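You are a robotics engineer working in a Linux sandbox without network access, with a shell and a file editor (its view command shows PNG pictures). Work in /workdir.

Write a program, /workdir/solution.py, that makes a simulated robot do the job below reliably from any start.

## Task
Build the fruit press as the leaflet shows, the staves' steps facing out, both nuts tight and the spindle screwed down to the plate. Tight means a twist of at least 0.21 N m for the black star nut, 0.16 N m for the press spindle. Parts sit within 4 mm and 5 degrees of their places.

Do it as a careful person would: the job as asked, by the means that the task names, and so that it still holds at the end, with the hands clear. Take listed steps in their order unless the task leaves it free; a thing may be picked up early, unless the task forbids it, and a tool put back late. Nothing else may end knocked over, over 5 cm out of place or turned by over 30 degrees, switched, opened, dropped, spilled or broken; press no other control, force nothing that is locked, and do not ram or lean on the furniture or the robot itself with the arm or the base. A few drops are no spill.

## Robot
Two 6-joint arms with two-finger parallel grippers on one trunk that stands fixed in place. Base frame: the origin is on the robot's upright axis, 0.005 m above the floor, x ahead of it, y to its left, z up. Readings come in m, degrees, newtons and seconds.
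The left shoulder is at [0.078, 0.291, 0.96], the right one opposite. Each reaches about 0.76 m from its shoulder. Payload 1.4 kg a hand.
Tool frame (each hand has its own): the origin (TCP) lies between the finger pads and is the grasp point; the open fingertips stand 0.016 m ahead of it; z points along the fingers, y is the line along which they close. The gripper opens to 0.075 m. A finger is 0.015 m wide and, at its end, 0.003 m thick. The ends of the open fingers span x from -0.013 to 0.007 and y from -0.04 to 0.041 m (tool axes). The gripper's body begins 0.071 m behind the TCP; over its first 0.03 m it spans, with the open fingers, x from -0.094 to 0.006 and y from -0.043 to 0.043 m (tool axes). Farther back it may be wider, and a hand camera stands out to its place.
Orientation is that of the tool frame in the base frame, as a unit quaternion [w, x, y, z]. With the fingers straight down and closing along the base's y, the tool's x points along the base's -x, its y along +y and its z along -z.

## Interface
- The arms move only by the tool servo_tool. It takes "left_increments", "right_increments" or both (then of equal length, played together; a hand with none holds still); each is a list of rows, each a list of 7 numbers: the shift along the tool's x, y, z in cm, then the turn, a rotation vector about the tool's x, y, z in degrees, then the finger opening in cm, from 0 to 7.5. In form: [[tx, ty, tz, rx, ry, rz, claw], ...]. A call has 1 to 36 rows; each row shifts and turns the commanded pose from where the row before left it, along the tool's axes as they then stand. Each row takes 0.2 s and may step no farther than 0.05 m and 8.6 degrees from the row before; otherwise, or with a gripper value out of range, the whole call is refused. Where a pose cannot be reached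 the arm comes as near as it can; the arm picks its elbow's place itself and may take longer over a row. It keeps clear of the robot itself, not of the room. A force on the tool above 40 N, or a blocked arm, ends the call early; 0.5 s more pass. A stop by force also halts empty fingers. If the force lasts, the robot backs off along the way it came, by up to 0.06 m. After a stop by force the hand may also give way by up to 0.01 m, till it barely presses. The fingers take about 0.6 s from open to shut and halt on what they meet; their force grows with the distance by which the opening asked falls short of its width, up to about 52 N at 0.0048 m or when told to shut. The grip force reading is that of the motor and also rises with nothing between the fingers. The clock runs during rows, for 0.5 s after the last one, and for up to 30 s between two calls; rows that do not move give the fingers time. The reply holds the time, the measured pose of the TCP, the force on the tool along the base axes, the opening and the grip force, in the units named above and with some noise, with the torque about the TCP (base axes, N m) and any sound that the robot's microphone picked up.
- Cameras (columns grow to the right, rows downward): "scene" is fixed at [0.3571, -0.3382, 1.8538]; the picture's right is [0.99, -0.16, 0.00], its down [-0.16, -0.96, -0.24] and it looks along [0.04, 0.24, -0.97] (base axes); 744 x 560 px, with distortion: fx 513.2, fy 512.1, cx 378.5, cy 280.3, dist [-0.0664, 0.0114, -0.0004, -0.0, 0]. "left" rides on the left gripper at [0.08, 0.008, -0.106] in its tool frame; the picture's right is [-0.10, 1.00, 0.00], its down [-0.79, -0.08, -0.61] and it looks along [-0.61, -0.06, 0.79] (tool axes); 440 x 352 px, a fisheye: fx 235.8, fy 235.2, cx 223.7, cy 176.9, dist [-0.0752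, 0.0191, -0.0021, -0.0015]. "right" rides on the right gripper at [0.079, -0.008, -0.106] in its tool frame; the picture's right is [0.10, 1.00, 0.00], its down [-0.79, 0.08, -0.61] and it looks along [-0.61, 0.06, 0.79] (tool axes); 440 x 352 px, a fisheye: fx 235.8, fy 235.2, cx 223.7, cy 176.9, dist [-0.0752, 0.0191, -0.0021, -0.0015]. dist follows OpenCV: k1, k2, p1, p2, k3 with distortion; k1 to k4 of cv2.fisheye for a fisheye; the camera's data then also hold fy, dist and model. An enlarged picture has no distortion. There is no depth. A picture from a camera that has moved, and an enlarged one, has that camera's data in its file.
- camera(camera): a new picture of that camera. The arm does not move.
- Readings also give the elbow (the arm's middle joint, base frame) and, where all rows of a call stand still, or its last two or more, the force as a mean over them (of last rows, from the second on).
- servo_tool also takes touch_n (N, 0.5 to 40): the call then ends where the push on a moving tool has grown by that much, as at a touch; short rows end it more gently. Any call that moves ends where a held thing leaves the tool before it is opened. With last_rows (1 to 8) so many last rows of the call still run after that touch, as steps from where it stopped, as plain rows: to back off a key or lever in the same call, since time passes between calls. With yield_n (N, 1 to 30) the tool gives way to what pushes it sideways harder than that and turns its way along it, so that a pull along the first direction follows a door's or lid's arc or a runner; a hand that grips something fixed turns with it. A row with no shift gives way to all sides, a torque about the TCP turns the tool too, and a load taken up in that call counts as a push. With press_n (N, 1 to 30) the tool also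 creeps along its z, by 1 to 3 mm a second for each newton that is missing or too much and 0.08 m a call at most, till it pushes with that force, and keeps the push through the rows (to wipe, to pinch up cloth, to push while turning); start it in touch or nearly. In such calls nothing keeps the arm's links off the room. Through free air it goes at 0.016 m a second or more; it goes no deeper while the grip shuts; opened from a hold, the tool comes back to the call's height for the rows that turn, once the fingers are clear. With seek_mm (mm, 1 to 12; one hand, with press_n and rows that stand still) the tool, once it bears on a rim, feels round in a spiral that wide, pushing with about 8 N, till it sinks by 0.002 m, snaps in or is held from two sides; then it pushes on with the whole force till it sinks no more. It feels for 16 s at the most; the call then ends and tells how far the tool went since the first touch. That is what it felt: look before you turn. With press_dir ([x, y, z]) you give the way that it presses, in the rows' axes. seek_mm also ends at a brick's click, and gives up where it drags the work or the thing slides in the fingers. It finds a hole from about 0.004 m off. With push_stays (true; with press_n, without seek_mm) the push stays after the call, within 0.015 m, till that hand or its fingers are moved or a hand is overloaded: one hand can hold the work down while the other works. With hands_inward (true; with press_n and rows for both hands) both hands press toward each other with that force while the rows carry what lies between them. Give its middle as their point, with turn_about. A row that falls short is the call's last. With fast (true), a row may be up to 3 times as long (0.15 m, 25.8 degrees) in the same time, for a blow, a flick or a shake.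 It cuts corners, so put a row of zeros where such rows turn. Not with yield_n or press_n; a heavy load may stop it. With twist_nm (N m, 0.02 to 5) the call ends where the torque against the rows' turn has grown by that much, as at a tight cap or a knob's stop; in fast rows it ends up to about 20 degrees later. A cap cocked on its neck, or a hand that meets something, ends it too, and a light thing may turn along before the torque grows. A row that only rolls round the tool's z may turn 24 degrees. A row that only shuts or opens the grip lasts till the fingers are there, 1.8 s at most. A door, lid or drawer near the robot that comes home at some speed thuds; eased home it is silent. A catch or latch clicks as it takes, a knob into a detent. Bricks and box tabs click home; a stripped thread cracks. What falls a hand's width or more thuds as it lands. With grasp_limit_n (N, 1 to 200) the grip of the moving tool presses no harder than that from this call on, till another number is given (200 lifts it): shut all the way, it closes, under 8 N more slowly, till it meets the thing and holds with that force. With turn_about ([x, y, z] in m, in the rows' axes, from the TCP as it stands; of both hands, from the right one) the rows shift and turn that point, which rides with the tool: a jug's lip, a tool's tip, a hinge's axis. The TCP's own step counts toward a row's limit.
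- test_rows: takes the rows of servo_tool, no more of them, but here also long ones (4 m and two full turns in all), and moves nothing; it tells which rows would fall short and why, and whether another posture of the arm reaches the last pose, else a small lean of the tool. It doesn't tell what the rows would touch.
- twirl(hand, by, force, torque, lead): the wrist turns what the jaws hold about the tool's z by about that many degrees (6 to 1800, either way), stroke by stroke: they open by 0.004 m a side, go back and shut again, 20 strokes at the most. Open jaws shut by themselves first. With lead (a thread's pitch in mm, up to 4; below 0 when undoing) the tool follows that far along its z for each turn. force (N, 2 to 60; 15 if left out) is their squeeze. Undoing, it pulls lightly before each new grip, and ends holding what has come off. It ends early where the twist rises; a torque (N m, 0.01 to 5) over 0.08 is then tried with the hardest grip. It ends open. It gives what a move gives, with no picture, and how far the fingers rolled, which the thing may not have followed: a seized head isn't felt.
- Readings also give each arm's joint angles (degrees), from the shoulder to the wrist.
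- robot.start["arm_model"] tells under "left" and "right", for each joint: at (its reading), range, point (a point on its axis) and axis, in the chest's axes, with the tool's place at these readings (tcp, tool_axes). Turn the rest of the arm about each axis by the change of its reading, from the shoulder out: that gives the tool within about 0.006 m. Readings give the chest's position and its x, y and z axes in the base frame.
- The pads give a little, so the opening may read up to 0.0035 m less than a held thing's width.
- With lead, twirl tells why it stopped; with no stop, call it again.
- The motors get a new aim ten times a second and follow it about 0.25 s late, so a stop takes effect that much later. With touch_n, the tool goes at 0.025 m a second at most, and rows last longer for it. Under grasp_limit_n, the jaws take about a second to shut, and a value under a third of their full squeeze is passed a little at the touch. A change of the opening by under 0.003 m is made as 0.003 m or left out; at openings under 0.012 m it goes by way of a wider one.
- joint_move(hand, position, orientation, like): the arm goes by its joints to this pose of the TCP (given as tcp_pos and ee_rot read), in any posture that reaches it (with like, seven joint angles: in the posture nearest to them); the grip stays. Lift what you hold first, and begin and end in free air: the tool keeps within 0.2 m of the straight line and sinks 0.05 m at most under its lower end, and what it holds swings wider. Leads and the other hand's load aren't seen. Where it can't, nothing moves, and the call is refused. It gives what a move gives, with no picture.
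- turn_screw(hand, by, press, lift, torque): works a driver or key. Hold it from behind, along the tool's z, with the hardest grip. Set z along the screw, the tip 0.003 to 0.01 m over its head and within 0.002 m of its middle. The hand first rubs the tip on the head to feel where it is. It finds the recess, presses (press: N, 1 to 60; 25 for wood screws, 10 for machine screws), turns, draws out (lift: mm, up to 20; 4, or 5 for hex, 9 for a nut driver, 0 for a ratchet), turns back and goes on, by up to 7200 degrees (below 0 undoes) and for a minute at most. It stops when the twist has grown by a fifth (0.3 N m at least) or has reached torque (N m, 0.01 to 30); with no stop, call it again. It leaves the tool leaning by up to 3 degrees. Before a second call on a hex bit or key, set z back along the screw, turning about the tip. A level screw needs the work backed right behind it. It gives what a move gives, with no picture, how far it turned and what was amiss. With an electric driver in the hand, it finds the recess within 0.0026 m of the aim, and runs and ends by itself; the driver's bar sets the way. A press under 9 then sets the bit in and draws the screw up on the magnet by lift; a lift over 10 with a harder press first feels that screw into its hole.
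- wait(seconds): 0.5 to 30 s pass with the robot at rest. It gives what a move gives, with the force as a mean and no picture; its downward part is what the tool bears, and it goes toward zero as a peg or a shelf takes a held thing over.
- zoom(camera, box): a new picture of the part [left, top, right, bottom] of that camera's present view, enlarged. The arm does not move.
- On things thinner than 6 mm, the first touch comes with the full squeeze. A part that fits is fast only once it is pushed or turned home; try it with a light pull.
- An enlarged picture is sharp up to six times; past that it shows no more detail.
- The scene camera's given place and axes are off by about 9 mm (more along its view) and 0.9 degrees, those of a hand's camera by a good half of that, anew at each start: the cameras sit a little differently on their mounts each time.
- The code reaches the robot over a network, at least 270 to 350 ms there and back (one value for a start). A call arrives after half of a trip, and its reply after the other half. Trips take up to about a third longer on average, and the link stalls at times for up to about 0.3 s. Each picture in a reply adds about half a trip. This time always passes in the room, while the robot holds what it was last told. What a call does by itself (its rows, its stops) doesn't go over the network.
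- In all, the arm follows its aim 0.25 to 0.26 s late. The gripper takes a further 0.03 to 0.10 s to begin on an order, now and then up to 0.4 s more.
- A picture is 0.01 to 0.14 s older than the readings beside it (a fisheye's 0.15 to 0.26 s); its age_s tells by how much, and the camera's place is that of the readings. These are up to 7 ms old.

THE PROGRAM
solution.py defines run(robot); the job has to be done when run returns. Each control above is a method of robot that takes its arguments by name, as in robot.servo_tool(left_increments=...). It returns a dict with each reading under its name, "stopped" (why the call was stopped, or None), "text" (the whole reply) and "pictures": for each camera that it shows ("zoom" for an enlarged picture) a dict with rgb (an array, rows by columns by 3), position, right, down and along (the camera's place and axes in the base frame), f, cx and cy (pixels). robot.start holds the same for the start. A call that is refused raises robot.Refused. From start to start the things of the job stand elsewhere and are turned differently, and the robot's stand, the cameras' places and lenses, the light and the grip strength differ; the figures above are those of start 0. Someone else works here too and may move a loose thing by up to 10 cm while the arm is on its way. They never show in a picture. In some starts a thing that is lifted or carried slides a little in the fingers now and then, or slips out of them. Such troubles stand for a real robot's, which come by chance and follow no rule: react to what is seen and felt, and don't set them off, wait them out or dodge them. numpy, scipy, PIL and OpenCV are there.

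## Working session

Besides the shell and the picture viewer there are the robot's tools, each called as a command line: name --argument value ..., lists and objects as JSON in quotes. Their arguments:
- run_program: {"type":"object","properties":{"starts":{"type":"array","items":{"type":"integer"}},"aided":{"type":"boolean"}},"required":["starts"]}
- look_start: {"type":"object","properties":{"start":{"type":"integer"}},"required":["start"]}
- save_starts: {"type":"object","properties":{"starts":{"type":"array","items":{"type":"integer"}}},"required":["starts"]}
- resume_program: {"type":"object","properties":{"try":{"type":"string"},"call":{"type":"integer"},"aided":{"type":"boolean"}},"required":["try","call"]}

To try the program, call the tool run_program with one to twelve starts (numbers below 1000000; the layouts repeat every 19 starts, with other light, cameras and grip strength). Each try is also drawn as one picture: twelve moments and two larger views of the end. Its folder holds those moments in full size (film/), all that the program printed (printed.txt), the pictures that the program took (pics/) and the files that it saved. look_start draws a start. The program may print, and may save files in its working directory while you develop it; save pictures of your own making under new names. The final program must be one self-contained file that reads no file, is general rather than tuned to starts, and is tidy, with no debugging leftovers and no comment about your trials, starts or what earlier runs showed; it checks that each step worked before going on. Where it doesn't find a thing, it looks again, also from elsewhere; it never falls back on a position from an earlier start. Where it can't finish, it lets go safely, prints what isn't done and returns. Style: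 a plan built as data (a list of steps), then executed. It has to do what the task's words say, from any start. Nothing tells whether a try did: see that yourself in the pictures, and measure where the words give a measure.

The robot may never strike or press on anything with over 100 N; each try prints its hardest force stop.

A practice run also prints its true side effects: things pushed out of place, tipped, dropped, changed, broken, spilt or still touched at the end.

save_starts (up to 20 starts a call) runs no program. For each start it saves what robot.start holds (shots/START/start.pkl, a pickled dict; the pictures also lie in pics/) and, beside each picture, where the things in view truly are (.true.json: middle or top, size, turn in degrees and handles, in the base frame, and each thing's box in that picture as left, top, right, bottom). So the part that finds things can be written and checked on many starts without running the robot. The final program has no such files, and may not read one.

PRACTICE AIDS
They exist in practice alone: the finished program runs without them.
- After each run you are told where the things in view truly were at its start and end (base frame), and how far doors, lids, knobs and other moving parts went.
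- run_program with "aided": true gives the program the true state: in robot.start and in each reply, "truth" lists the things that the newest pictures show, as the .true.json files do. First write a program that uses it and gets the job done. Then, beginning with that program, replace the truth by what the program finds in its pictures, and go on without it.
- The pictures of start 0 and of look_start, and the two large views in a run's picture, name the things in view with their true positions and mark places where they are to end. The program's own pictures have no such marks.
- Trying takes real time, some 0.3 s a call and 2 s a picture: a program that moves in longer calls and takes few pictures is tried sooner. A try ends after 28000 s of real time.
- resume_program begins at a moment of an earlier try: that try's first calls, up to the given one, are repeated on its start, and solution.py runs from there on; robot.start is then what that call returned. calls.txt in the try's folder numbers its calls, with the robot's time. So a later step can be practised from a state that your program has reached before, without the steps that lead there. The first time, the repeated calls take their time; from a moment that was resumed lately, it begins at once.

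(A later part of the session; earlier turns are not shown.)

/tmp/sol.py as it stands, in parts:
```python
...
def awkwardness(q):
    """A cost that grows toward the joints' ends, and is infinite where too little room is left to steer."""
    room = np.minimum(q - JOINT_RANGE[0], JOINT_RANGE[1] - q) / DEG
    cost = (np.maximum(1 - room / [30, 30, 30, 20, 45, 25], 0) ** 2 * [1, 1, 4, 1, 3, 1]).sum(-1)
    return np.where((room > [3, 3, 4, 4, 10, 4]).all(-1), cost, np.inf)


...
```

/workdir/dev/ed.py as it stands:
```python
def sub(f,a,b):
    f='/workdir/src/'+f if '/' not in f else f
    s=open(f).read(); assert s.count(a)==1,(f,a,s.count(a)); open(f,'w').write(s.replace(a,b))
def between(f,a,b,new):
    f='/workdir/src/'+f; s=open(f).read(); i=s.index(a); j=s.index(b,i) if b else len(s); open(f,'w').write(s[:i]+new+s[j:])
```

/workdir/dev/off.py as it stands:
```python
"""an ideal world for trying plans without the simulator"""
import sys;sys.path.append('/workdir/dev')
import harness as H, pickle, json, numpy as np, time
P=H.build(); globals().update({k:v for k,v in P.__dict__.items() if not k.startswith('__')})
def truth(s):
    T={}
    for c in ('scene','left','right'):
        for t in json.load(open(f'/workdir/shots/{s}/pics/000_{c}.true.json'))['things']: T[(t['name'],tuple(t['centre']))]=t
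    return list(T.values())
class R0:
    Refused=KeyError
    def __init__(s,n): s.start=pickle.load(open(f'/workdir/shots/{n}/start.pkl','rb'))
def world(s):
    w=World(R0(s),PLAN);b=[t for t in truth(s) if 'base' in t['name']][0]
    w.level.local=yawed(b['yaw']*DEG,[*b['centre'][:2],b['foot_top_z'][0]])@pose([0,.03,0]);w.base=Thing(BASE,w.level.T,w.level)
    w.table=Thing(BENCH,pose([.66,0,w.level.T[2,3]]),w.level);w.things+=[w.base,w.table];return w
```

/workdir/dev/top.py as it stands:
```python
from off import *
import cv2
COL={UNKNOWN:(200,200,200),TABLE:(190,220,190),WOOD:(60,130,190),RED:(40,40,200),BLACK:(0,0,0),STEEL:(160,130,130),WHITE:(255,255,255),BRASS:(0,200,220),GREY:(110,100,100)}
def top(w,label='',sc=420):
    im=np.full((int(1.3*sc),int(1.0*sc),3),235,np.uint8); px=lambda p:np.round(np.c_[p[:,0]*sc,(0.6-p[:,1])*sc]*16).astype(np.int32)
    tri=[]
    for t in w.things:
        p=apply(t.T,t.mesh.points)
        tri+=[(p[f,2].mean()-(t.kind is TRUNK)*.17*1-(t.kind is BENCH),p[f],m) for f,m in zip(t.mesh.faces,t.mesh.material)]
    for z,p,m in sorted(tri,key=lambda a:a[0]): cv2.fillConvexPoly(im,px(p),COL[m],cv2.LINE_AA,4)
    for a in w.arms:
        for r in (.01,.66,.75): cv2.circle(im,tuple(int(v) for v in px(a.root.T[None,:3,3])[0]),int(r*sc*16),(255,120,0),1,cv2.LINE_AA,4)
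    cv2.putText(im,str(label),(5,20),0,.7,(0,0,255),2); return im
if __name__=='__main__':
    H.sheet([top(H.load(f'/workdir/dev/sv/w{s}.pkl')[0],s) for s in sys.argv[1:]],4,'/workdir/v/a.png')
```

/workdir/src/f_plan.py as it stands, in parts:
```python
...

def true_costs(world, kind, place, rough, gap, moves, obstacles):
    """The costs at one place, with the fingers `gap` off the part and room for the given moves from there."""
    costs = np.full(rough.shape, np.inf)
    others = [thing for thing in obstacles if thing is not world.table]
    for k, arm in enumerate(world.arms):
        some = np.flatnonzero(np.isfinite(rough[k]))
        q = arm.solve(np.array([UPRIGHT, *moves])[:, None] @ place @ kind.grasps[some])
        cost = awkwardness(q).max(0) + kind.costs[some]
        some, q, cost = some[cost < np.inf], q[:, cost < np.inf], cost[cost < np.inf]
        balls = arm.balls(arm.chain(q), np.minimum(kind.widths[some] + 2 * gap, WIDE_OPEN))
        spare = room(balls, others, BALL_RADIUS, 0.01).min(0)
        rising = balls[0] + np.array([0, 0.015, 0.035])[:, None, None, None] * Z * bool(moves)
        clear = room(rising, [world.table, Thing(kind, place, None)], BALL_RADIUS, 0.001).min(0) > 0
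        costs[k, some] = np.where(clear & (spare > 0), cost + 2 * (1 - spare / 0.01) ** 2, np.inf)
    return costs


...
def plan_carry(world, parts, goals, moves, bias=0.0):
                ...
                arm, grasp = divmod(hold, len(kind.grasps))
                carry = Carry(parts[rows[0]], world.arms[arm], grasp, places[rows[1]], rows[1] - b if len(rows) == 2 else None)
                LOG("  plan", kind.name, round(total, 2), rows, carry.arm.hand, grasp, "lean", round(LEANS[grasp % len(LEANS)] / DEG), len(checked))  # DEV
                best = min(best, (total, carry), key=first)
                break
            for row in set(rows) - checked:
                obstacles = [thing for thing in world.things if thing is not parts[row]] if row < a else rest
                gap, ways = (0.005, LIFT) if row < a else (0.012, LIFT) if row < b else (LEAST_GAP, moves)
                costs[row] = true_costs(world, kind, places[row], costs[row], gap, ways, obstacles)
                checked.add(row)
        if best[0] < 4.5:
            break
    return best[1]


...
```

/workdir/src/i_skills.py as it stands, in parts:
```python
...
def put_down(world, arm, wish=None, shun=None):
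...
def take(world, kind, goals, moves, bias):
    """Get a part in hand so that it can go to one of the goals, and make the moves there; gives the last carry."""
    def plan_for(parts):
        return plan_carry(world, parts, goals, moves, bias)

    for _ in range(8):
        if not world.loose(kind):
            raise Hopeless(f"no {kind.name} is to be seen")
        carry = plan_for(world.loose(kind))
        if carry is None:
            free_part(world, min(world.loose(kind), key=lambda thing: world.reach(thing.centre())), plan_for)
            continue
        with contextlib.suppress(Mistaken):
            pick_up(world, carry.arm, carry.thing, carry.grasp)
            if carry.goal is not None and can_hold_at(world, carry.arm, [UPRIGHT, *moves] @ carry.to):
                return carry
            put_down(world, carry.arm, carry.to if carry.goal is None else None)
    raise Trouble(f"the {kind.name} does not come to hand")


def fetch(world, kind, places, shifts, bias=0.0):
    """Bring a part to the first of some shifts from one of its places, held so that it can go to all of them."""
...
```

```bash
cd /workdir && python - <<'EOF'
import sys; sys.path.append('dev')
from ed import *
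sub('f_plan.py','def true_costs(world, kind, place, rough, gap, moves, obstacles):','def true_costs(world, kind, place, rough, gap, moves, obstacles, care=1.0):')
sub('f_plan.py','cost = awkwardness(q).max(0) + kind.costs[some]','cost = care * awkwardness(q).max(0) + kind.costs[some]')
sub('f_plan.py','gap, ways, obstacles)\n','gap, ways, obstacles, 1 if row < b else 2)\n')
sub('i_skills.py','''                return carry
            put_down(world, carry.arm, carry.to if carry.goal is None else None)
''','''                return carry
            if carry.goal is not None:
                same_lean = np.arange(len(kind.grasps)) % len(LEANS) == carry.grasp % len(LEANS)
                bias = bias + 1.5 * np.concatenate([same_lean * (arm is carry.arm) for arm in world.arms])
            put_down(world, carry.arm, carry.to if carry.goal is None else None)
''')
EOF
cd dev; (timeout 3000 python mock.py 57 12 16 0 3 4 6 8 9 10 15 17 18 1 53 25 7 26 > /tmp/mock.txt 2>&1 &) ; cd ..; cat src/c_vision.py | sed -n 1,430p
```

```text
# ---------------------------------------------------------------- pictures and edge fitting

class Frame:
    """A pose that hangs on a parent frame (None: the robot's base frame); it may carry a mesh."""

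    def __init__(self, local, parent=None, mesh=None):
        self.local, self.parent, self.mesh = local, parent, mesh

    @property
    def T(self):
        return self.local if self.parent is None else self.parent.T @ self.local

    def put(self, T, parent=None):
        self.parent, self.local = parent, T if parent is None else inv(parent.T) @ T

    def chain(self):
        return [self] + (self.parent.chain() if self.parent else [])


class Belief:
    """The joint covariance of the errors of some frames (shifts along and turns about their own axes)."""

    def __init__(self):
        self.slots, self.P = {}, np.zeros((0, 0))

    def loosen(self, frame, mm, degrees, axes=None, keep=1.0):
        """Add doubt about a frame, given in its own axes or in those of the pose `axes`."""
        if frame not in self.slots:
            self.slots[frame] = slice(len(self.P), len(self.P) + 6)
            self.P = np.pad(self.P, (0, 6))
        slot = self.slots[frame]
        self.P[slot] *= keep
        self.P[:, slot] *= keep
        spread = np.r_[np.ones(3) * mm * MM, np.ones(3) * degrees * DEG]
        A = (np.eye(6) if axes is None else adjoint(inv(frame.T) @ axes)) * spread
        self.P[slot, slot] += A @ A.T
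        return self

    def reset(self, frame, mm, degrees, axes=None):
        return self.loosen(frame, mm, degrees, axes, keep=0.0)

    def link(self, frame, other):
        """How the errors move `frame` against `other`, in the axes of `frame`."""
        A, back = np.zeros((6, len(self.P))), inv(frame.T)
        mine, theirs = set(frame.chain()), set(other.chain())
        for part in (mine ^ theirs) & self.slots.keys():
            A[:, self.slots[part]] = adjoint(back @ part.T) * (1 if part in mine else -1)
        return A

    def doubt(self, frame, other, point=(0, 0, 0)):
        """The deviation (m) of a point of `frame` against `other`."""
        A = (adjoint(inv(pose(point))) @ self.link(frame, other))[:3]
        return np.sqrt(np.trace(A @ self.P @ A.T))

    def move(self, step):
        for frame, slot in self.slots.items():
            if step[slot].any():
                frame.local = frame.local @ pose(step[slot][:3], step[slot][3:])

    def draw(self, rng):
        spread, axes = np.linalg.eigh(self.P)
        return axes @ (np.sqrt(np.maximum(spread - 1e-12, 0)) * rng.normal(size=len(spread))) * (np.diag(self.P) > 0)

    def save(self):
        return self.P.copy(), [frame.local for frame in self.slots]

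    def restore(self, saved):
        self.P = saved[0].copy()
        for frame, local in zip(self.slots, saved[1]):
            frame.local = local


SHADE = np.float32(1 / 8192)


def log_colours(rgb, gain=1, blur=0.7):
    """Brightness, red over green and green over blue, as logarithms counted in shades."""
    r, g, b = np.log(cv2.GaussianBlur(rgb * np.float32(gain), (0, 0), blur) / 150 + 0.08).transpose(2, 0, 1)
    return (np.dstack([(r + g + b) / 3, r - g, g - b]) / SHADE).astype(np.int16)


def white_balance(pixels):
    """The channel gains that bring the commonest green among the pixels, the table's, to its usual value."""
    pixels = pixels[::len(pixels) // 1500 + 1].astype(np.float32)
    r, g, b = np.log(pixels + 12).T
    green = (2 * g - r - b > 0.14) & (r < g + 0.02) & (r > g - 0.3) & (b < g + 0.02) & (g > 4.2)
    if green.sum() < 20:
        return None
    tone = np.c_[g / 0.3, (r - g) / 0.03, (g - b) / 0.04][green]
    alike = np.abs(tone[:, None] - tone[::5]).max(2) < 1
    return np.float32([133, 152, 130]) / np.median(pixels[green][alike[:, alike.sum(0).argmax()]], 0)


def sample(image, uv):
    flat = uv.reshape(-1, 2).astype(np.float32)
    count = len(flat)
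    flat = np.pad(flat, ((0, 256 - count % 256), (0, 0))).reshape(-1, 256, 2)
    out = cv2.remap(image, flat, None, cv2.INTER_LINEAR, borderMode=cv2.BORDER_REPLICATE)
    return out.reshape((-1,) + image.shape[2:])[:count].reshape(uv.shape[:-1] + image.shape[2:])


class View:
    """An enlarged (undistorted) picture and the frame of the camera that took it."""

    def __init__(self, picture, camera, gain):
        self.camera, self.blockers = camera, []
        self.rgb = picture["rgb"]  # DEV
        self.f, self.middle = picture["f"], np.array([picture["cx"], picture["cy"]]) - 0.5
        self.size = np.array(picture["rgb"].shape[1::-1])
        self.colour = log_colours(picture["rgb"], gain)

    def pixels(self, local):
        return self.f * local[..., :2] / np.maximum(local[..., 2:], 1e-3) + self.middle

    def project(self, points):
        return self.pixels(apply(inv(self.camera.T), points))

    def inside(self, uv, border=0):
        return np.all((uv >= border) & (uv <= self.size - 1 - border), -1)

    def rays(self, uv):
        return np.concatenate([(uv - self.middle) / self.f, np.ones(uv.shape[:-1] + (1,))], -1)

    def disc(self, body):
        """The direction to a body, the angle that it spans from there, and its depth."""
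        centre = apply(inv(self.camera.T) @ body.T, body.mesh.centre)
        share = body.mesh.radius / norm(centre)
        return unit(centre), np.arcsin(share) if share < 1 else np.pi, centre[2]

    def shows(self, body):
        way, span, _ = self.disc(body)
        rays = unit(self.rays(self.size * np.array([(0.5, 0.5), (0, 0), (0, 1), (1, 0), (1, 1)])))
        return np.arccos(min(way @ rays[0], 1)) < span + np.arccos((rays @ rays[0]).min())

    def overlap(self, a, b):
        (way_a, span_a, _), (way_b, span_b, _) = self.disc(a), self.disc(b)
        return np.arccos(min(way_a @ way_b, 1)) < span_a + span_b

    def on_level(self, uv, height):
        T = self.camera.T
        d = self.rays(uv) @ T[:3, :3].T
        return T[:3, 3] + d * (height - T[2, 3]) / np.minimum(d[..., 2:], -1e-3)


class Rendering:
    """The bodies as a view should see them."""

    def __init__(self, view, bodies):
        self.view, self.placed = view, {}
        to_camera = inv(view.camera.T)
        parts = [(np.zeros((0, 3, 3)), np.zeros((0, 3)), np.zeros(0, int), np.zeros(0, int))]
        for number, body in enumerate(bodies):
            mesh, T = body.mesh, to_camera @ body.T
            points, normals = apply(T, mesh.points), mesh.normals @ T[:3, :3].T
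            corners = points[mesh.faces]
            front = (corners[:, 0] * normals).sum(1) < 0
            self.placed[body] = number, T, front
            shown = front & (corners[..., 2].max(1) > 0.002)
            parts.append((corners[shown], normals[shown], mesh.material[shown], np.full(shown.sum(), number)))
        corners, self.normals, self.material, self.owner = (np.concatenate(p) for p in zip(*parts))
        self.offset = (corners[:, 0] * self.normals).sum(1)
        grazed = self.offset > -0.45 * norm(corners[:, 0], axis=1)
        self.material = np.where(grazed & np.isin(self.material, (BLACK, GREY)), GLOSS, self.material)
        self.rims = np.cross(corners, np.roll(corners, -1, 1))
        uv, behind = view.pixels(corners), 1e6 * (corners[..., 2:].min(1) < 0.002)
        self.low, self.high = uv.min(1) - behind, uv.max(1) + behind
        self.material, self.owner = np.r_[self.material, UNKNOWN], np.r_[self.owner, -1]
        self.normals, self.offset = np.vstack([self.normals, np.zeros(3)]), np.r_[self.offset, 1]

    def cast(self, uv):
        """The nearest triangle (-1 for none) and its depth under each pixel."""
        order = np.argsort(uv[:, 0])
        start = np.searchsorted(uv[order, 0], self.low[:, 0])
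        count = np.searchsorted(uv[order, 0], self.high[:, 0]) - start
        t = np.repeat(np.arange(len(start)), count)
        p = order[np.arange(len(t)) + np.repeat(start - np.cumsum(count) + count, count)]
        near = (uv[p, 1] >= self.low[t, 1]) & (uv[p, 1] <= self.high[t, 1])
        t, p = t[near], p[near]
        rays = self.view.rays(uv)
        hit = (np.einsum("nij,nj->ni", self.rims[t], rays[p]) <= 0).all(1)
        t, p = t[hit], p[hit]
        z = self.offset[t] / np.minimum((rays[p] * self.normals[t]).sum(1), -1e-9)
        far_first = np.argsort(-z)
        face, depth = np.full(len(uv), -1), np.full(len(uv), np.inf)
        face[p[far_first]], depth[p[far_first]] = t[far_first], z[far_first]
        return face, depth

    def edges(self, body, most=350):
        """Visible edge points of a body: place and direction in its frame, and the material on each side."""
        mesh, view = body.mesh, self.view
        number, T, front = self.placed[body]
        facing = front[mesh.sides].sum(1)
        ends = mesh.points[mesh.edges[(facing == 1) | (mesh.crease & (facing == 2))]]
        seen = apply(T, ends.reshape(-1, 3)).reshape(-1, 2, 3)
        length = np.minimum(norm(np.diff(view.pixels(seen), axis=1)[:, 0], axis=1), 600) * (seen[..., 2].min(1) > 0.01)
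        total = np.r_[0, np.cumsum(length)]
        along = np.arange(1.5, total[-1], max(3.0, total[-1] / 6000))
        k = np.searchsorted(total, along) - 1
        way = ends[k, 1] - ends[k, 0]
        points = ends[k, 0] + way * ((along - total[k]) / length[k])[:, None]
        keep = np.flatnonzero(view.inside(view.pixels(apply(T, points)), 4))
        keep = keep[::len(keep) // (3 * most) + 1]
        points, way = points[keep], unit(way[keep])
        local, uv, across = edge_pixels(view, T, points, way)
        face, depth = self.cast(np.vstack([uv, uv - 1.6 * across, uv + 1.6 * across]))
        (_, a, b), (z, za, zb) = face.reshape(3, -1), np.minimum(depth, 9).reshape(3, -1)
        flat = (same_stuff(self.material[a], self.material[b]) & ((self.normals[a] * self.normals[b]).sum(1) > 0.93)
                & (np.abs(za - zb) < 0.004))
        fold = ((self.normals[b] - self.normals[a])[:, :2] * across).sum(1)
        on_both = np.all([np.abs((local * self.normals[s]).sum(1) - self.offset[s]) < 0.001 for s in (a, b)], 0)
        hued = np.isin(self.material[[a, b]], (TABLE, WOOD, RED)).all(0) & (self.material[a] != self.material[b])
        groove = on_both & (fold < -0.3) & ~hued
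        keep = np.flatnonzero((z > local[:, 2] - 0.0008) & ~flat & ~groove
                              & ((self.owner[a] == number) | (self.owner[b] == number)))
        keep = keep[np.linspace(0, len(keep) - 1, min(most, len(keep))).astype(int)]
        return points[keep], way[keep], self.material[a[keep]], self.material[b[keep]]


def edge_pixels(view, T, points, way):
    local = apply(T, points)
    uv = view.pixels(local)
    d = unit(view.pixels(local + 1e-4 * way @ T[:3, :3].T) - uv)
    return local, uv, np.c_[-d[:, 1], d[:, 0]]


# Ranges of the three log colours for each material, as seen next to the table's green.
LOOKS = np.array([
    [(-9, 9), (-9, 9), (-9, 9)],
    [(-1.0, 0.4), (-0.16, -0.085), (0.10, 0.20)],
    [(-1.5, 0.4), (0.10, 0.28), (0.17, 0.44)],
    [(-2.1, 0.1), (0.40, 1.50), (-0.07, 0.20)],
    [(-2.8, -0.42), (-0.11, 0.06), (-0.09, 0.09)],
    [(-0.7, 0.7), (-0.16, 0.16), (-0.06, 0.19)],
    [(-0.85, 0.7), (-0.05, 0.05), (-0.04, 0.09)],
    [(-1.2, 0.5), (0.00, 0.25), (0.38, 1.50)],
    [(-2.2, -0.15), (-0.05, 0.04), (-0.18, 0.01)],
    [(-2.8, 0.7), (-0.11, 0.12), (-0.14, 0.14)],
], np.float32)
SOFTNESS = np.float32([0.2, 0.035, 0.05])


def same_stuff(a, b):
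    return (a == b) | ((np.maximum(a, b) == GLOSS) & np.isin(np.minimum(a, b), (BLACK, GREY)))


def likeness(colour, material):
    """How much colours look like a material, from 0 to 1."""
    low, high = LOOKS[material, :, 0], LOOKS[material, :, 1]
    off = (np.maximum(low - colour, 0) + np.maximum(colour - high, 0)) / SOFTNESS
    return np.exp(-0.5 * (off * off).sum(-1))


class Edges:
    """A body's edge points in one view, and the picture's edges that each might be."""

    def __init__(self, rendering, body, reach, most):
        self.view, self.body = rendering.view, body
        self.points, self.way, a, b = rendering.edges(body, most)
        _, self.uv, self.across = edge_pixels(self.view, self.to_camera(), self.points, self.way)
        steps = np.arange(-reach - 3, reach + 4)
        line = SHADE * sample(self.view.colour, self.uv[:, None] + steps[:, None] * self.across[:, None])
        plain = same_stuff(a, b)
        dark = np.isin([a, b], (BLACK, GREY, GLOSS, STEEL, WHITE)).any(0)
        gain = np.where((plain | dark)[:, None], np.float32([1, 1.5, 1]), np.float32([0.25, 2, 1]))
        level = np.exp(line[..., :1])
        slope = np.dstack([(level[:, 4:-2] - level[:, 2:-4]) / level.mean(1, keepdims=True), line[:, 4:-2, 1:] - line[:, 2:-4, 1:]])
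        strength = norm(slope * gain[:, None], axis=2)
        fits = []
        for side, own, other in ((line[:, :-6], a, b), (line[:, 6:], b, a)):
            unknown = (own == UNKNOWN)[:, None]
            like = likeness(side, np.where(own == UNKNOWN, other, own)[:, None])
            fits.append(np.where(unknown, 1 - 0.7 * like, 0.08 + 0.92 * like))
        left, mid, right = strength[:, :-2], strength[:, 1:-1], strength[:, 2:]
        score = (mid >= left) * (mid > right) * mid ** 2 / (mid ** 2 + np.where(plain, 0.1, 0.16)[:, None] ** 2)
        score = score * (fits[0] * fits[1])[:, 1:-1]
        place = steps[4:-4] + 0.5 * (right - left) / np.maximum(2 * mid - left - right, 1e-6)
        best = np.argsort(-score, 1)[:, :4]
        self.score, self.place = np.take_along_axis(score, best, 1), np.take_along_axis(place, best, 1)
        self.worth = np.where(plain, 0.35, 1.0)

    def to_camera(self):
        return inv(self.view.camera.T) @ self.body.T

    def match(self, spread):
        """For each point: its place in the camera's frame, the pixels to go and how sure that is."""
        local = apply(self.to_camera(), self.points)
        gap = self.place - ((self.view.pixels(local) - self.uv) * self.across).sum(1)[:, None]
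        weight = self.score * np.exp(-0.5 * np.minimum((gap / spread) ** 2, 60))
        total = weight.sum(1)
        return local, (weight * gap).sum(1) / (total + 1e-20), total / (total + 0.12)

    def agreement(self, spread):
        return (self.match(spread)[2] * self.worth).sum(), self.worth.sum()

    def jacobian(self, local):
        """Pixels that each point moves across its edge for a small move of the body."""
        push = np.c_[self.across, -(self.across * local[:, :2]).sum(1) / local[:, 2]] * self.view.f / local[:, 2:]
        push = push @ self.to_camera()[:3, :3]
        return np.c_[push, np.cross(self.points, push)]


Fit = namedtuple("Fit", "quality count")
GOOD_FIT, FAIR_FIT, POOR_FIT = 0.62, 0.56, 0.42


def support(result):
    """A measure by which to compare shapes with different numbers of edges."""
    return result.count * (result.quality - POOR_FIT)


def fit(belief, views, bodies, scenery=(), reach=0.006, most=300, guess=0.0):
    """Update the belief till the bodies' edges, which may be `reach` off, lie on those of the pictures.

    Gives for each body the share of its visible edges that were found, and how many are visible.
    """
    moved, found = np.zeros(len(belief.P)) + guess, []
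    belief.move(moved)
    for width in [reach / 2.2 ** k for k in range(8) if reach / 2.2 ** k > 0.0012] + [0.0005]:
        found = []
        for view in views:
            shown = [body for body in bodies if view.shows(body)]
            everything = dict.fromkeys([*bodies, *scenery, *view.blockers])
            rendering = shown and Rendering(view, [b for b in everything if any(view.overlap(b, s) for s in shown)])
            for body in shown:
                scale = view.f / max(view.disc(body)[2], 0.08)
                pixels = float(np.clip(width * scale, 2, 45))
                edges = Edges(rendering, body, int(1.3 * pixels) + 3, most if width < 0.003 else most // 2)
                if len(edges.points) > 5:
                    found.append((edges, pixels, 0.0003 * scale))
        if not found:
            break
        A = np.vstack([belief.link(edges.body, edges.view.camera) for edges, _, _ in found])
        PA = belief.P @ A.T
        S, H, g = A @ PA, np.zeros((len(A), len(A))), np.zeros(len(A))
        for shrink in (0.7, 0.6, 0.5, 0.45, 0.4):
            for k, (edges, pixels, rough) in zip(range(0, len(A), 6), found):
                spread = max(pixels * shrink, 0.9)
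                local, gap, sure = edges.match(spread)
                J = edges.jacobian(local)
                weight = sure * edges.worth / ((spread ** 2 + rough ** 2) * (2 + len(gap) / 40))
                H[k:k + 6, k:k + 6], g[k:k + 6] = J.T @ (J * weight[:, None]), J.T @ (weight * gap)
            gain = PA @ inv(np.eye(len(A)) + H @ S)
            step = gain @ (g + H @ A @ moved) - moved
            belief.move(step)
            moved += step
    else:
        P = belief.P - gain @ H @ PA.T
        belief.P = (P + P.T) / 2
    DEBUG_FIT(views, found)  # DEV
    sums = {b: np.sum([e.agreement(max(1.5, r)) for e, _, r in found if e.body is b] + [(0, 1e-9)], 0) for b in bodies}
    return {body: Fit(hits / count, count) for body, (hits, count) in sums.items()}


def best_fit(belief, views, bodies, scenery, reach, tries):
    """Fit from several first guesses till one agrees well; the belief stays as it was if none does."""
    rng, before = np.random.default_rng(0), belief.save()
    best = 0.0, before
    for attempt in range(tries):
        result = fit(belief, views, bodies, scenery, reach, guess=belief.draw(rng) if attempt else 0.0)
        quality = min((f.quality for f in result.values() if f.count > 15), default=0.0)
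        LOG("   fit", len(views), *[(round(f.quality, 2).item(), int(f.count)) for f in result.values()])  # DEV
        if quality > best[0]:
            best = quality, belief.save()
        belief.restore(before)
        if best[0] > GOOD_FIT - 0.02 * attempt:
            break
    if best[0] > POOR_FIT:
        belief.restore(best[1])
    return best[0]


class Eye:
    """One of the robot's cameras."""

    def __init__(self, robot, name, frame):
        picture = robot.start["pictures"][name]
        self.robot, self.name, self.frame = robot, name, frame
        self.size = np.array(picture["rgb"].shape[1::-1])
        self.focal = np.array([picture["f"], picture.get("fy", picture["f"])])
        self.middle = np.array([picture["cx"], picture["cy"]])
        self.fisheye, self.bend = picture.get("model") == "fisheye", picture.get("dist", (0, 0))[:2]
        w, h = self.size // 6
        gain = white_balance(cv2.blur(picture["rgb"], (4, 4))[h:-h, w:-w].reshape(-1, 3))
        self.gain = np.ones(3) if gain is None else gain

    def pixels(self, local):
        off = norm(local[..., :2], axis=-1, keepdims=True) + 1e-9
        angle = np.minimum(np.arctan2(off, local[..., 2:]), 1.4 if self.fisheye else 1.0)
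        r = angle if self.fisheye else np.tan(angle)
        return local[..., :2] / off * r * (1 + self.bend[0] * r ** 2 + self.bend[1] * r ** 4) * self.focal + self.middle

    def faces(self, point):
        """Whether a point is well in a hand camera's picture, and not behind the fingers."""
        u, v = self.pixels(apply(inv(self.frame.T), point)) / self.size
        return 0.2 < u < 0.8 and 0.14 < v < 0.47

    def zoom(self, low, high):
        box = [int(v) for v in (*low, *high)]
        return View(self.robot.zoom(camera=self.name, box=box)["pictures"]["zoom"], self.frame, self.gain)

    def tiles(self, points):
        """Enlarged views that together show the points, as far as they are in sight."""
        uv = self.pixels(apply(inv(self.frame.T), points))
        limit = self.size * (1, 0.6 if self.fisheye else 1)
        uv = uv[np.all((uv > 0) & (uv < limit), 1)]
        if len(uv) < 10:
            return []
        low, span = uv.min(0), np.maximum(np.ptp(uv, axis=0), 40)
        count = np.ceil(span / 230)
        return [self.zoom(np.maximum(low + span * k / count - 22, 0), np.minimum(low + span * (k + 1) / count + 22, self.size))
                for k in grid(*map(np.arange, count))]

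    def at(self, points, margin=0.01):
        """An enlarged view of the points, or None if they are out of sight."""
        local = apply(inv(self.frame.T), points)
        uv = self.pixels(local)
        uv = uv[np.all((uv > 0) & (uv < self.size), 1)]
        if len(uv) < 0.25 * len(local):
            return None
        half = np.ptp(uv, axis=0) / 2 + margin * self.focal / norm(local.mean(0))
        half = np.maximum(half, max(self.size[0] / 12, 0.7 * half.max()))
        centre = (uv.min(0) + uv.max(0)) / 2
        return self.zoom(np.maximum(centre - half, 0), np.minimum(centre + half, self.size))


def camera_pose(picture):
    u, _, v = np.linalg.svd(np.array([picture["right"], picture["down"], picture["along"]]).T)
    return pose(picture["position"], u @ v)
```

```bash
cd /workdir; pgrep -af mock.py; cut -c1-330 /tmp/mock.txt
```

```text
14257 timeout 3000 python mock.py 57 12 16 0 3 4 6 8 9 10 15 17 18 1 53 25 7 26
```

```bash
cd /workdir; sleep 500; pgrep -af mock.py | head -2; cut -c1-330 /tmp/mock.txt
```

```text
14257 timeout 3000 python mock.py 57 12 16 0 3 4 6 8 9 10 15 17 18 1 53 25 7 26
57 cupR <pull_base> nutL nutL staR staL basR staR staR staL staL staR staL staR(0.9) staR staL staL staR staR <drag> blaL blaL plaR <drag> steR steR plaR croR(1.0) croR(2.4) croR(2.4) croR(2.4) croR(2.4) croR(2.4) nutL <drag> nutL nutR nutR spiR The press is built. 117s
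      {'put_down/take rack': -5, 'work_down/start_thread crossbar': -3, 'start_thread/run crossbar': -5}
12 cupL staL staR staR staR staL staR(0.9) staL staR staR(2.5) staR plaL plaL(2.5) <drag> <drag> blaR blaR steR plaR croL croR nutR nutR spiR(2.5) spiR The press is built. 138s
      {'put_down/take rack': -5, 'work_down/start_thread crossbar': -3, 'start_thread/run crossbar': -6}
16 cupR staR staL staR staR(0.9) staR staR(0.9) staL staL staL staR blaL blaL steR plaR croR(2.4) nutR nutR spiR The press is built. 60s
      {'work_down/start_thread crossbar': -3, 'start_thread/run crossbar': -5}
 0 cupR staR staR staL staL staR staL staR staL staL staL staL blaL blaR steR steR plaR croR(2.4) nutL nutR spiR The press is built. 61s
      {'work_down/start_thread crossbar': -3, 'start_thread/run crossbar': -6}
 3 cupR staR staR staR staR staR staR staL staR staL staR blaL blaR steR plaR croR(2.4) nutR nutR spiR The press is built. 48s
      {'work_down/start_thread crossbar': -3, 'start_thread/run crossbar': -5}
 4 cupR staL staR staR staR staR staL staR staL staL staR blaL steR steR plaR croR(2.4) nutR nutL spiR The press is built. 58s
      {'lift/pick_up rack': -13, 'work_down/start_thread crossbar': -3, 'start_thread/run crossbar': -5}
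 6 cupR staR staR staR staR staR staL staR staR staR staR staR <drag> blaR blaR steR plaR croR(3.1) croR nutR nutR spiR The press is built. 63s
      {'lift/pick_up spindle holder': -16, 'work_down/start_thread crossbar': -3, 'start_thread/run crossbar': -6}
```

```bash
cd /workdir; grep -n "def take" -A75 src/i_skills.py src/k_reach.py src/j_screw.py | cut -d: -f3- | cut -c1-200 | head -150; cat src/z_main.py
```

```text
def take_hold(world, arm, thing, skew=0.7):
src/i_skills.py-59-    """Shut the fingers on a thing, which then rides with the tool; one that stood askew turns to lie flat on the pads."""
src/i_skills.py-60-    kind, opening = thing.kind, arm.opening
src/i_skills.py-61-    arm.grip(0, kind.squeeze)
src/i_skills.py-62-    offs = inv(arm.tool.T) @ thing.T @ kind.grasps
3, 3], axis=1) + 0.015 * norm(offs[:, :3, :3] - np.eye(3), axis=(1, 2)) + ~grasps_that_fit(arm, kind)
src/i_skills.py-64-    number = misfit.argmin()
src/i_skills.py-65-    LOG("  gripped", kind.name, number, kind.widths[number] / MM, arm.width / MM, misfit[number])  # DEV

src/i_skills.py-67-        arm.grip(opening)
src/i_skills.py-68-        raise Trouble(f"the fingers did not close properly on the {kind.name}")
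src/i_skills.py-69-    off = twist(offs[number]) * (1, 0, 1, 0, 1, 0)
]) @ inv(kind.grasps[number]), thing
src/i_skills.py-71-    world.belief.reset(thing, (1.5, 0.4, 1.5), (skew, 3, skew), arm.tool.T)
src/i_skills.py-72-
src/i_skills.py-73-

src/i_skills.py-75-    reach_for(world, arm, thing, number)
src/i_skills.py-76-    take_hold(world, arm, thing, 0.7 + 2 * min(thing.kind.costs[number], 2))
src/i_skills.py-77-    thing.place = None
src/i_skills.py-78-    arm.lift()
src/i_skills.py-79-    inspect(world, arm, [arm.eye, world.eye], [thing], 0.008)
src/i_skills.py-80-    COMPARE(world, [thing])  # DEV
src/i_skills.py-81-    LOG("  in hand", twist(thing.local @ thing.kind.grasps[number]) / np.repeat([MM, DEG], 3))  # DEV
src/i_skills.py-82-
src/i_skills.py-83-

src/i_skills.py-85-    """See how the held thing sits in the fingers, allowing for ever larger slides."""
src/i_skills.py-86-    before, best = world.belief.save(), (0, None)

src/i_skills.py-88-        world.belief.loosen(arm.held, min(slide, 6) * np.array([1.5, 0.2, 1.5]), slide * np.array([0.5, 3, 0.5]), arm.tool.T)
src/i_skills.py-89-        best = max(best, (world.look(eyes, bodies, reach, tries, regions), world.belief.save()), key=first)
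src/i_skills.py-90-        world.belief.restore(before)

src/i_skills.py-92-            break

src/i_skills.py-94-        raise Trouble(f"the {arm.held.kind.name} does not sit in the fingers")
src/i_skills.py-95-    world.belief.restore(best[1])
src/i_skills.py-96-
src/i_skills.py-97-

src/i_skills.py-99-    """Open the fingers, taking the held thing to be at T from now on."""
src/i_skills.py-100-    thing = arm.held
src/i_skills.py-101-    opening = roomiest_opening(world, arm, thing, arm.tool.T, arm.width + 0.001)
src/i_skills.py-102-    thing.put(T, parent)
src/i_skills.py-103-    arm.held = None
src/i_skills.py-104-    arm.relax()
src/i_skills.py-105-    arm.grip(opening)
src/i_skills.py-106-    world.belief.reset(thing, 0.5, 0)
src/i_skills.py-107-
src/i_skills.py-108-

src/i_skills.py-110-    thing, T = arm.held, place_aside(world, arm, wish, shun)
src/i_skills.py-111-    world.move(arm, arm.solve(holding(arm, shifted(T, 0.04 * Z))))

src/i_skills.py-113-        inspect(world, arm, [arm.eye, world.eye], [thing], 0.008)

src/i_skills.py-115-        raise Trouble(f"the {thing.kind.name} has slid in the fingers")
src/i_skills.py-116-    arm.glide(holding(arm, shifted(T, 0.01 * Z)))

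src/i_skills.py-118-    arm.glide(shifted(arm.tool.T, (T[2, 3] - thing.T[2, 3] - 0.007) * Z), 0.003, learn=False)

src/i_skills.py-120-    arm.lift()
src/i_skills.py-121-    see(world, [arm.eye, world.eye], thing)
src/i_skills.py-122-
src/i_skills.py-123-

src/i_skills.py-125-    """Whether the hand can bring the held part to some poses, as it now sits in the fingers."""
src/i_skills.py-126-    q = arm.solve(holding(arm, np.array(places)))
src/i_skills.py-127-    return in_range(q) and clearance(arm, q, world.obstacles(arm), arm.width).min() > -0.004
src/i_skills.py-128-
src/i_skills.py-129-

src/i_skills.py-131-    """Lower the held part onto whatever lies beneath it, and let go."""
src/i_skills.py-132-    thing, drops = arm.held, np.arange(0, 0.3, 0.002)

--
def take(world, kind, goals, moves, bias):
src/i_skills.py-155-    """Get a part in hand so that it can go to one of the goals, and make the moves there; gives the last carry."""

src/i_skills.py-157-        return plan_carry(world, parts, goals, moves, bias)
src/i_skills.py-158-


src/i_skills.py-161-            raise Hopeless(f"no {kind.name} is to be seen")
src/i_skills.py-162-        carry = plan_for(world.loose(kind))


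src/i_skills.py-165-            continue

src/i_skills.py-167-            pick_up(world, carry.arm, carry.thing, carry.grasp)

src/i_skills.py-169-                return carry

src/i_skills.py-171-                same_lean = np.arange(len(kind.grasps)) % len(LEANS) == carry.grasp % len(LEANS)
src/i_skills.py-172-                bias = bias + 1.5 * np.concatenate([same_lean * (arm is carry.arm) for arm in world.arms])
src/i_skills.py-173-            put_down(world, carry.arm, carry.to if carry.goal is None else None)
src/i_skills.py-174-    raise Trouble(f"the {kind.name} does not come to hand")
src/i_skills.py-175-
src/i_skills.py-176-

src/i_skills.py-178-    """Bring a part to the first of some shifts from one of its places, held so that it can go to all of them."""
src/i_skills.py-179-    bias = bias + np.tile(np.where(kind.costs < MAKESHIFT, 0, np.inf), 2)
3] @ shift) for shift in shifts], bias)
src/i_skills.py-181-    carry.thing.place = Frame(places[carry.goal], world.base)
src/i_skills.py-182-    fitting = Fitting(world, carry.arm, carry.thing)
src/i_skills.py-183-    fitting.come(fitting.tool_at(shifts[0]))

src/i_skills.py-185-        raise Mistaken(f"the {kind.name} is held the wrong way round")
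src/i_skills.py-186-    return fitting
src/i_skills.py-187-
src/i_skills.py-188-

src/i_skills.py-190-    """A hand at work on a part at its place on the press, watched by all cameras."""
src/i_skills.py-191-

src/i_skills.py-193-        self.world, self.arm, self.thing, self.off = world, arm, thing, thing.off
src/i_skills.py-194-        self.eyes = [arm.eye, world.eye]
src/i_skills.py-195-

src/i_skills.py-197-        world, arm = self.world, self.arm
src/i_skills.py-198-        world.move(arm, arm.solve(T))

src/i_skills.py-200-        world.belief.loosen(world.base, (0.3, 0.3, 0), (0, 0, 0.1))
src/i_skills.py-201-        self.look(0.008)
src/i_skills.py-202-

src/i_skills.py-204-        return holding(self.arm, self.world.base.T @ shifted(self.thing.place.local, shift))
src/i_skills.py-205-

src/i_skills.py-207-        thing, world = self.thing, self.world
src/i_skills.py-208-        near = np.vstack([thing.kind.skin * (1.1, 1.1, 0.9), thing.kind.skin - 0.025 * Z, 0.045 * np.array([X, Y, -X, -Y])])

src/i_skills.py-210-        regions = [apply(thing.T, points) for points in regions]
src/i_skills.py-211-        bodies = [thing, *(world.fitted(BAR) if thing.kind is SPINDLE else [world.base])]

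src/i_skills.py-213-            inspect(world, self.arm, self.eyes, bodies, reach, slide, regions)

src/i_skills.py-215-            raise Trouble(f"the {thing.kind.name} is not where it should be")
src/i_skills.py-216-        LOG("  seen", self.off() / np.repeat([MM, DEG], 3), world.belief.doubt(thing, bodies[1]) / MM)  # DEV
src/i_skills.py-217-        COMPARE(world, [thing])  # DEV
src/i_skills.py-218-

src/i_skills.py-220-        """Hold the part just over a height, so that a dip of the shoulder alone brings it there in line."""
src/i_skills.py-221-        arm, place = self.arm, self.thing.place.T

src/i_skills.py-223-            raise Trouble(f"the {self.thing.kind.name} has slid in the fingers")
]) > 6 * DEG:
src/i_skills.py-225-            arm.glide(self.tool_at(max(self.off()[2], height + 0.02) * Z))
src/i_skills.py-226-        arm.glide(self.tool_at((height + 0.008) * Z))


# ---------------------------------------------------------------- the job

Step = namedtuple("Step", "what skill kind count places gates degrees thread pitch torque", defaults=(None, 1, None, (), 1.5, 0, 0, 0))


def turned(count, *place, phase=0):
    """Poses at a place on the press (mm), evenly turned."""
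    return yawed((phase + np.arange(count) * 360 / count) * DEG, np.array(place) * MM)


POCKETS = turned(8, 0, 0, 0) @ pose(np.array([0, 58.5, 60]) * MM)
POST_ENDS = np.vstack([turned(24, x, 0, 194) for x in (-102, 102)])
PLAN = [
    Step("the cup under the spout", slide_in, CUP, 1, turned(24, 0, -115, 14.2)),
    *[Step(f"stave {k} in its pocket, step outward", insert_stave, STAVE, k, POCKETS, [(16, 0.7)]) for k in range(1, 9)],
    Step("the black hoop round the staves' feet", insert, BLACK_HOOP, 1, turned(2, 0, 0, 76, phase=90), [(79, 2), (57, 0.9)]),
    Step("the steel hoop on the staves' steps", insert, STEEL_HOOP, 1, turned(2, 0, 0, 133, phase=90), [(22, 1.3)]),
    Step("the plate in the basket", insert, PLATE, 1, turned(24, 0, 0, 76), [(79, 1.3)]),
    Step("the crossbar on the posts", insert, BAR, 1, turned(2, 0, 0, 178), [(27, 0.7)], (1, 1, 0.4)),
    Step("the first nut on its thread", start_thread, NUT, 1, POST_ENDS, [(11, 0.7)], thread=7.6, pitch=1.25),
    Step("the first nut tight", tighten, NUT, 1, pitch=1.25, torque=0.21),
    Step("the second nut on its thread", start_thread, NUT, 2, POST_ENDS, [(11, 0.7)], thread=7.6, pitch=1.25),
    Step("the second nut tight", tighten, NUT, 2, pitch=1.25, torque=0.21),
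    Step("the spindle in its thread", start_thread, SPINDLE, 1, turned(24, 0, 0, 173), [(27, 0.9)], thread=16.8, pitch=4),
    Step("the spindle tight on the plate", tighten, SPINDLE, 1, pitch=4, torque=0.16),
]


def undone(world):
    return [step for step in PLAN if sum(thing.tight or not step.torque for thing in world.fitted(step.kind)) < step.count]


def free_hands(world):
    """Put down what the hands still hold, or leave it where it is half in its place, and get the fingers clear."""
    for arm in world.arms:
        if thing := arm.held:
            arm.grip(0, thing.kind.squeeze)
            if not grasps_that_fit(arm, thing.kind).any() and arm.width < 0.0025:
                world.forget(thing)
                thing.put(thing.T, world.level)
                arm.held = None
            elif thing.place and thing.sits_well(thread=world.steps[thing.kind].thread):
                let_go(world, arm, thing.T, world.base)
            else:
                with contextlib.suppress(Trouble):
                    inspect(world, arm, [arm.eye, world.eye], [thing], 0.008)
                try:
                    put_down(world, arm, shun=world.last_seen or None)
                except Blocked:
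                    set_down_here(world, arm)
        if clearance(arm, arm.q, world.things) < 0.012:
            arm.grip(max(arm.opening, arm.width + 0.006 * (arm.width > arm.opening + 0.002)))
            arm.travel([displaced(arm, arm.q, height * Z) for height in (0.015, 0.04)])


def audit(world):
    """Look closely at all that is fitted."""
    for kind in world.steps:
        for thing in world.fitted(kind) if kind is NUT else ():
            world.check([thing])
        if kind not in (NUT, STAVE):
            world.check(world.fitted(kind))
    world.park()
    world.review()
    world.park()


def run(robot):
    world, setbacks, shaken = World(robot, PLAN), Counter(), False
    while True:
        what = "".join(step.what for step in undone(world)[:1]) or "the last check"
        try:
            if not world.surveyed:
                world.survey()
            if shaken:
                free_hands(world)
                for thing in world.things:
                    world.classify(thing)
                world.park()
            world.review()
            CHECKPOINT(world, f"step{len(PLAN) - len(undone(world))}")  # DEV
            shaken = False
            if steps := undone(world):
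                steps[0].skill(world, steps[0])
                continue
            audit(world)
            if not undone(world):
                return print("The press is built.")
            raise Trouble("not everything sits well")
        except (Trouble, robot.Refused) as trouble:
            print(f"Setback with {what}: {trouble}")
            LOG("TROUBLE", what, trouble, TRACE())  # DEV
            shaken = True
            setbacks[what] += 3 if isinstance(trouble, Hopeless) else 1
            if setbacks[what] > 8:
                break
    for tidy_up in (free_hands, World.park):
        with contextlib.suppress(Trouble, robot.Refused):
            tidy_up(world)
    print("Not done:", "; ".join(step.what for step in undone(world)) or what)
```

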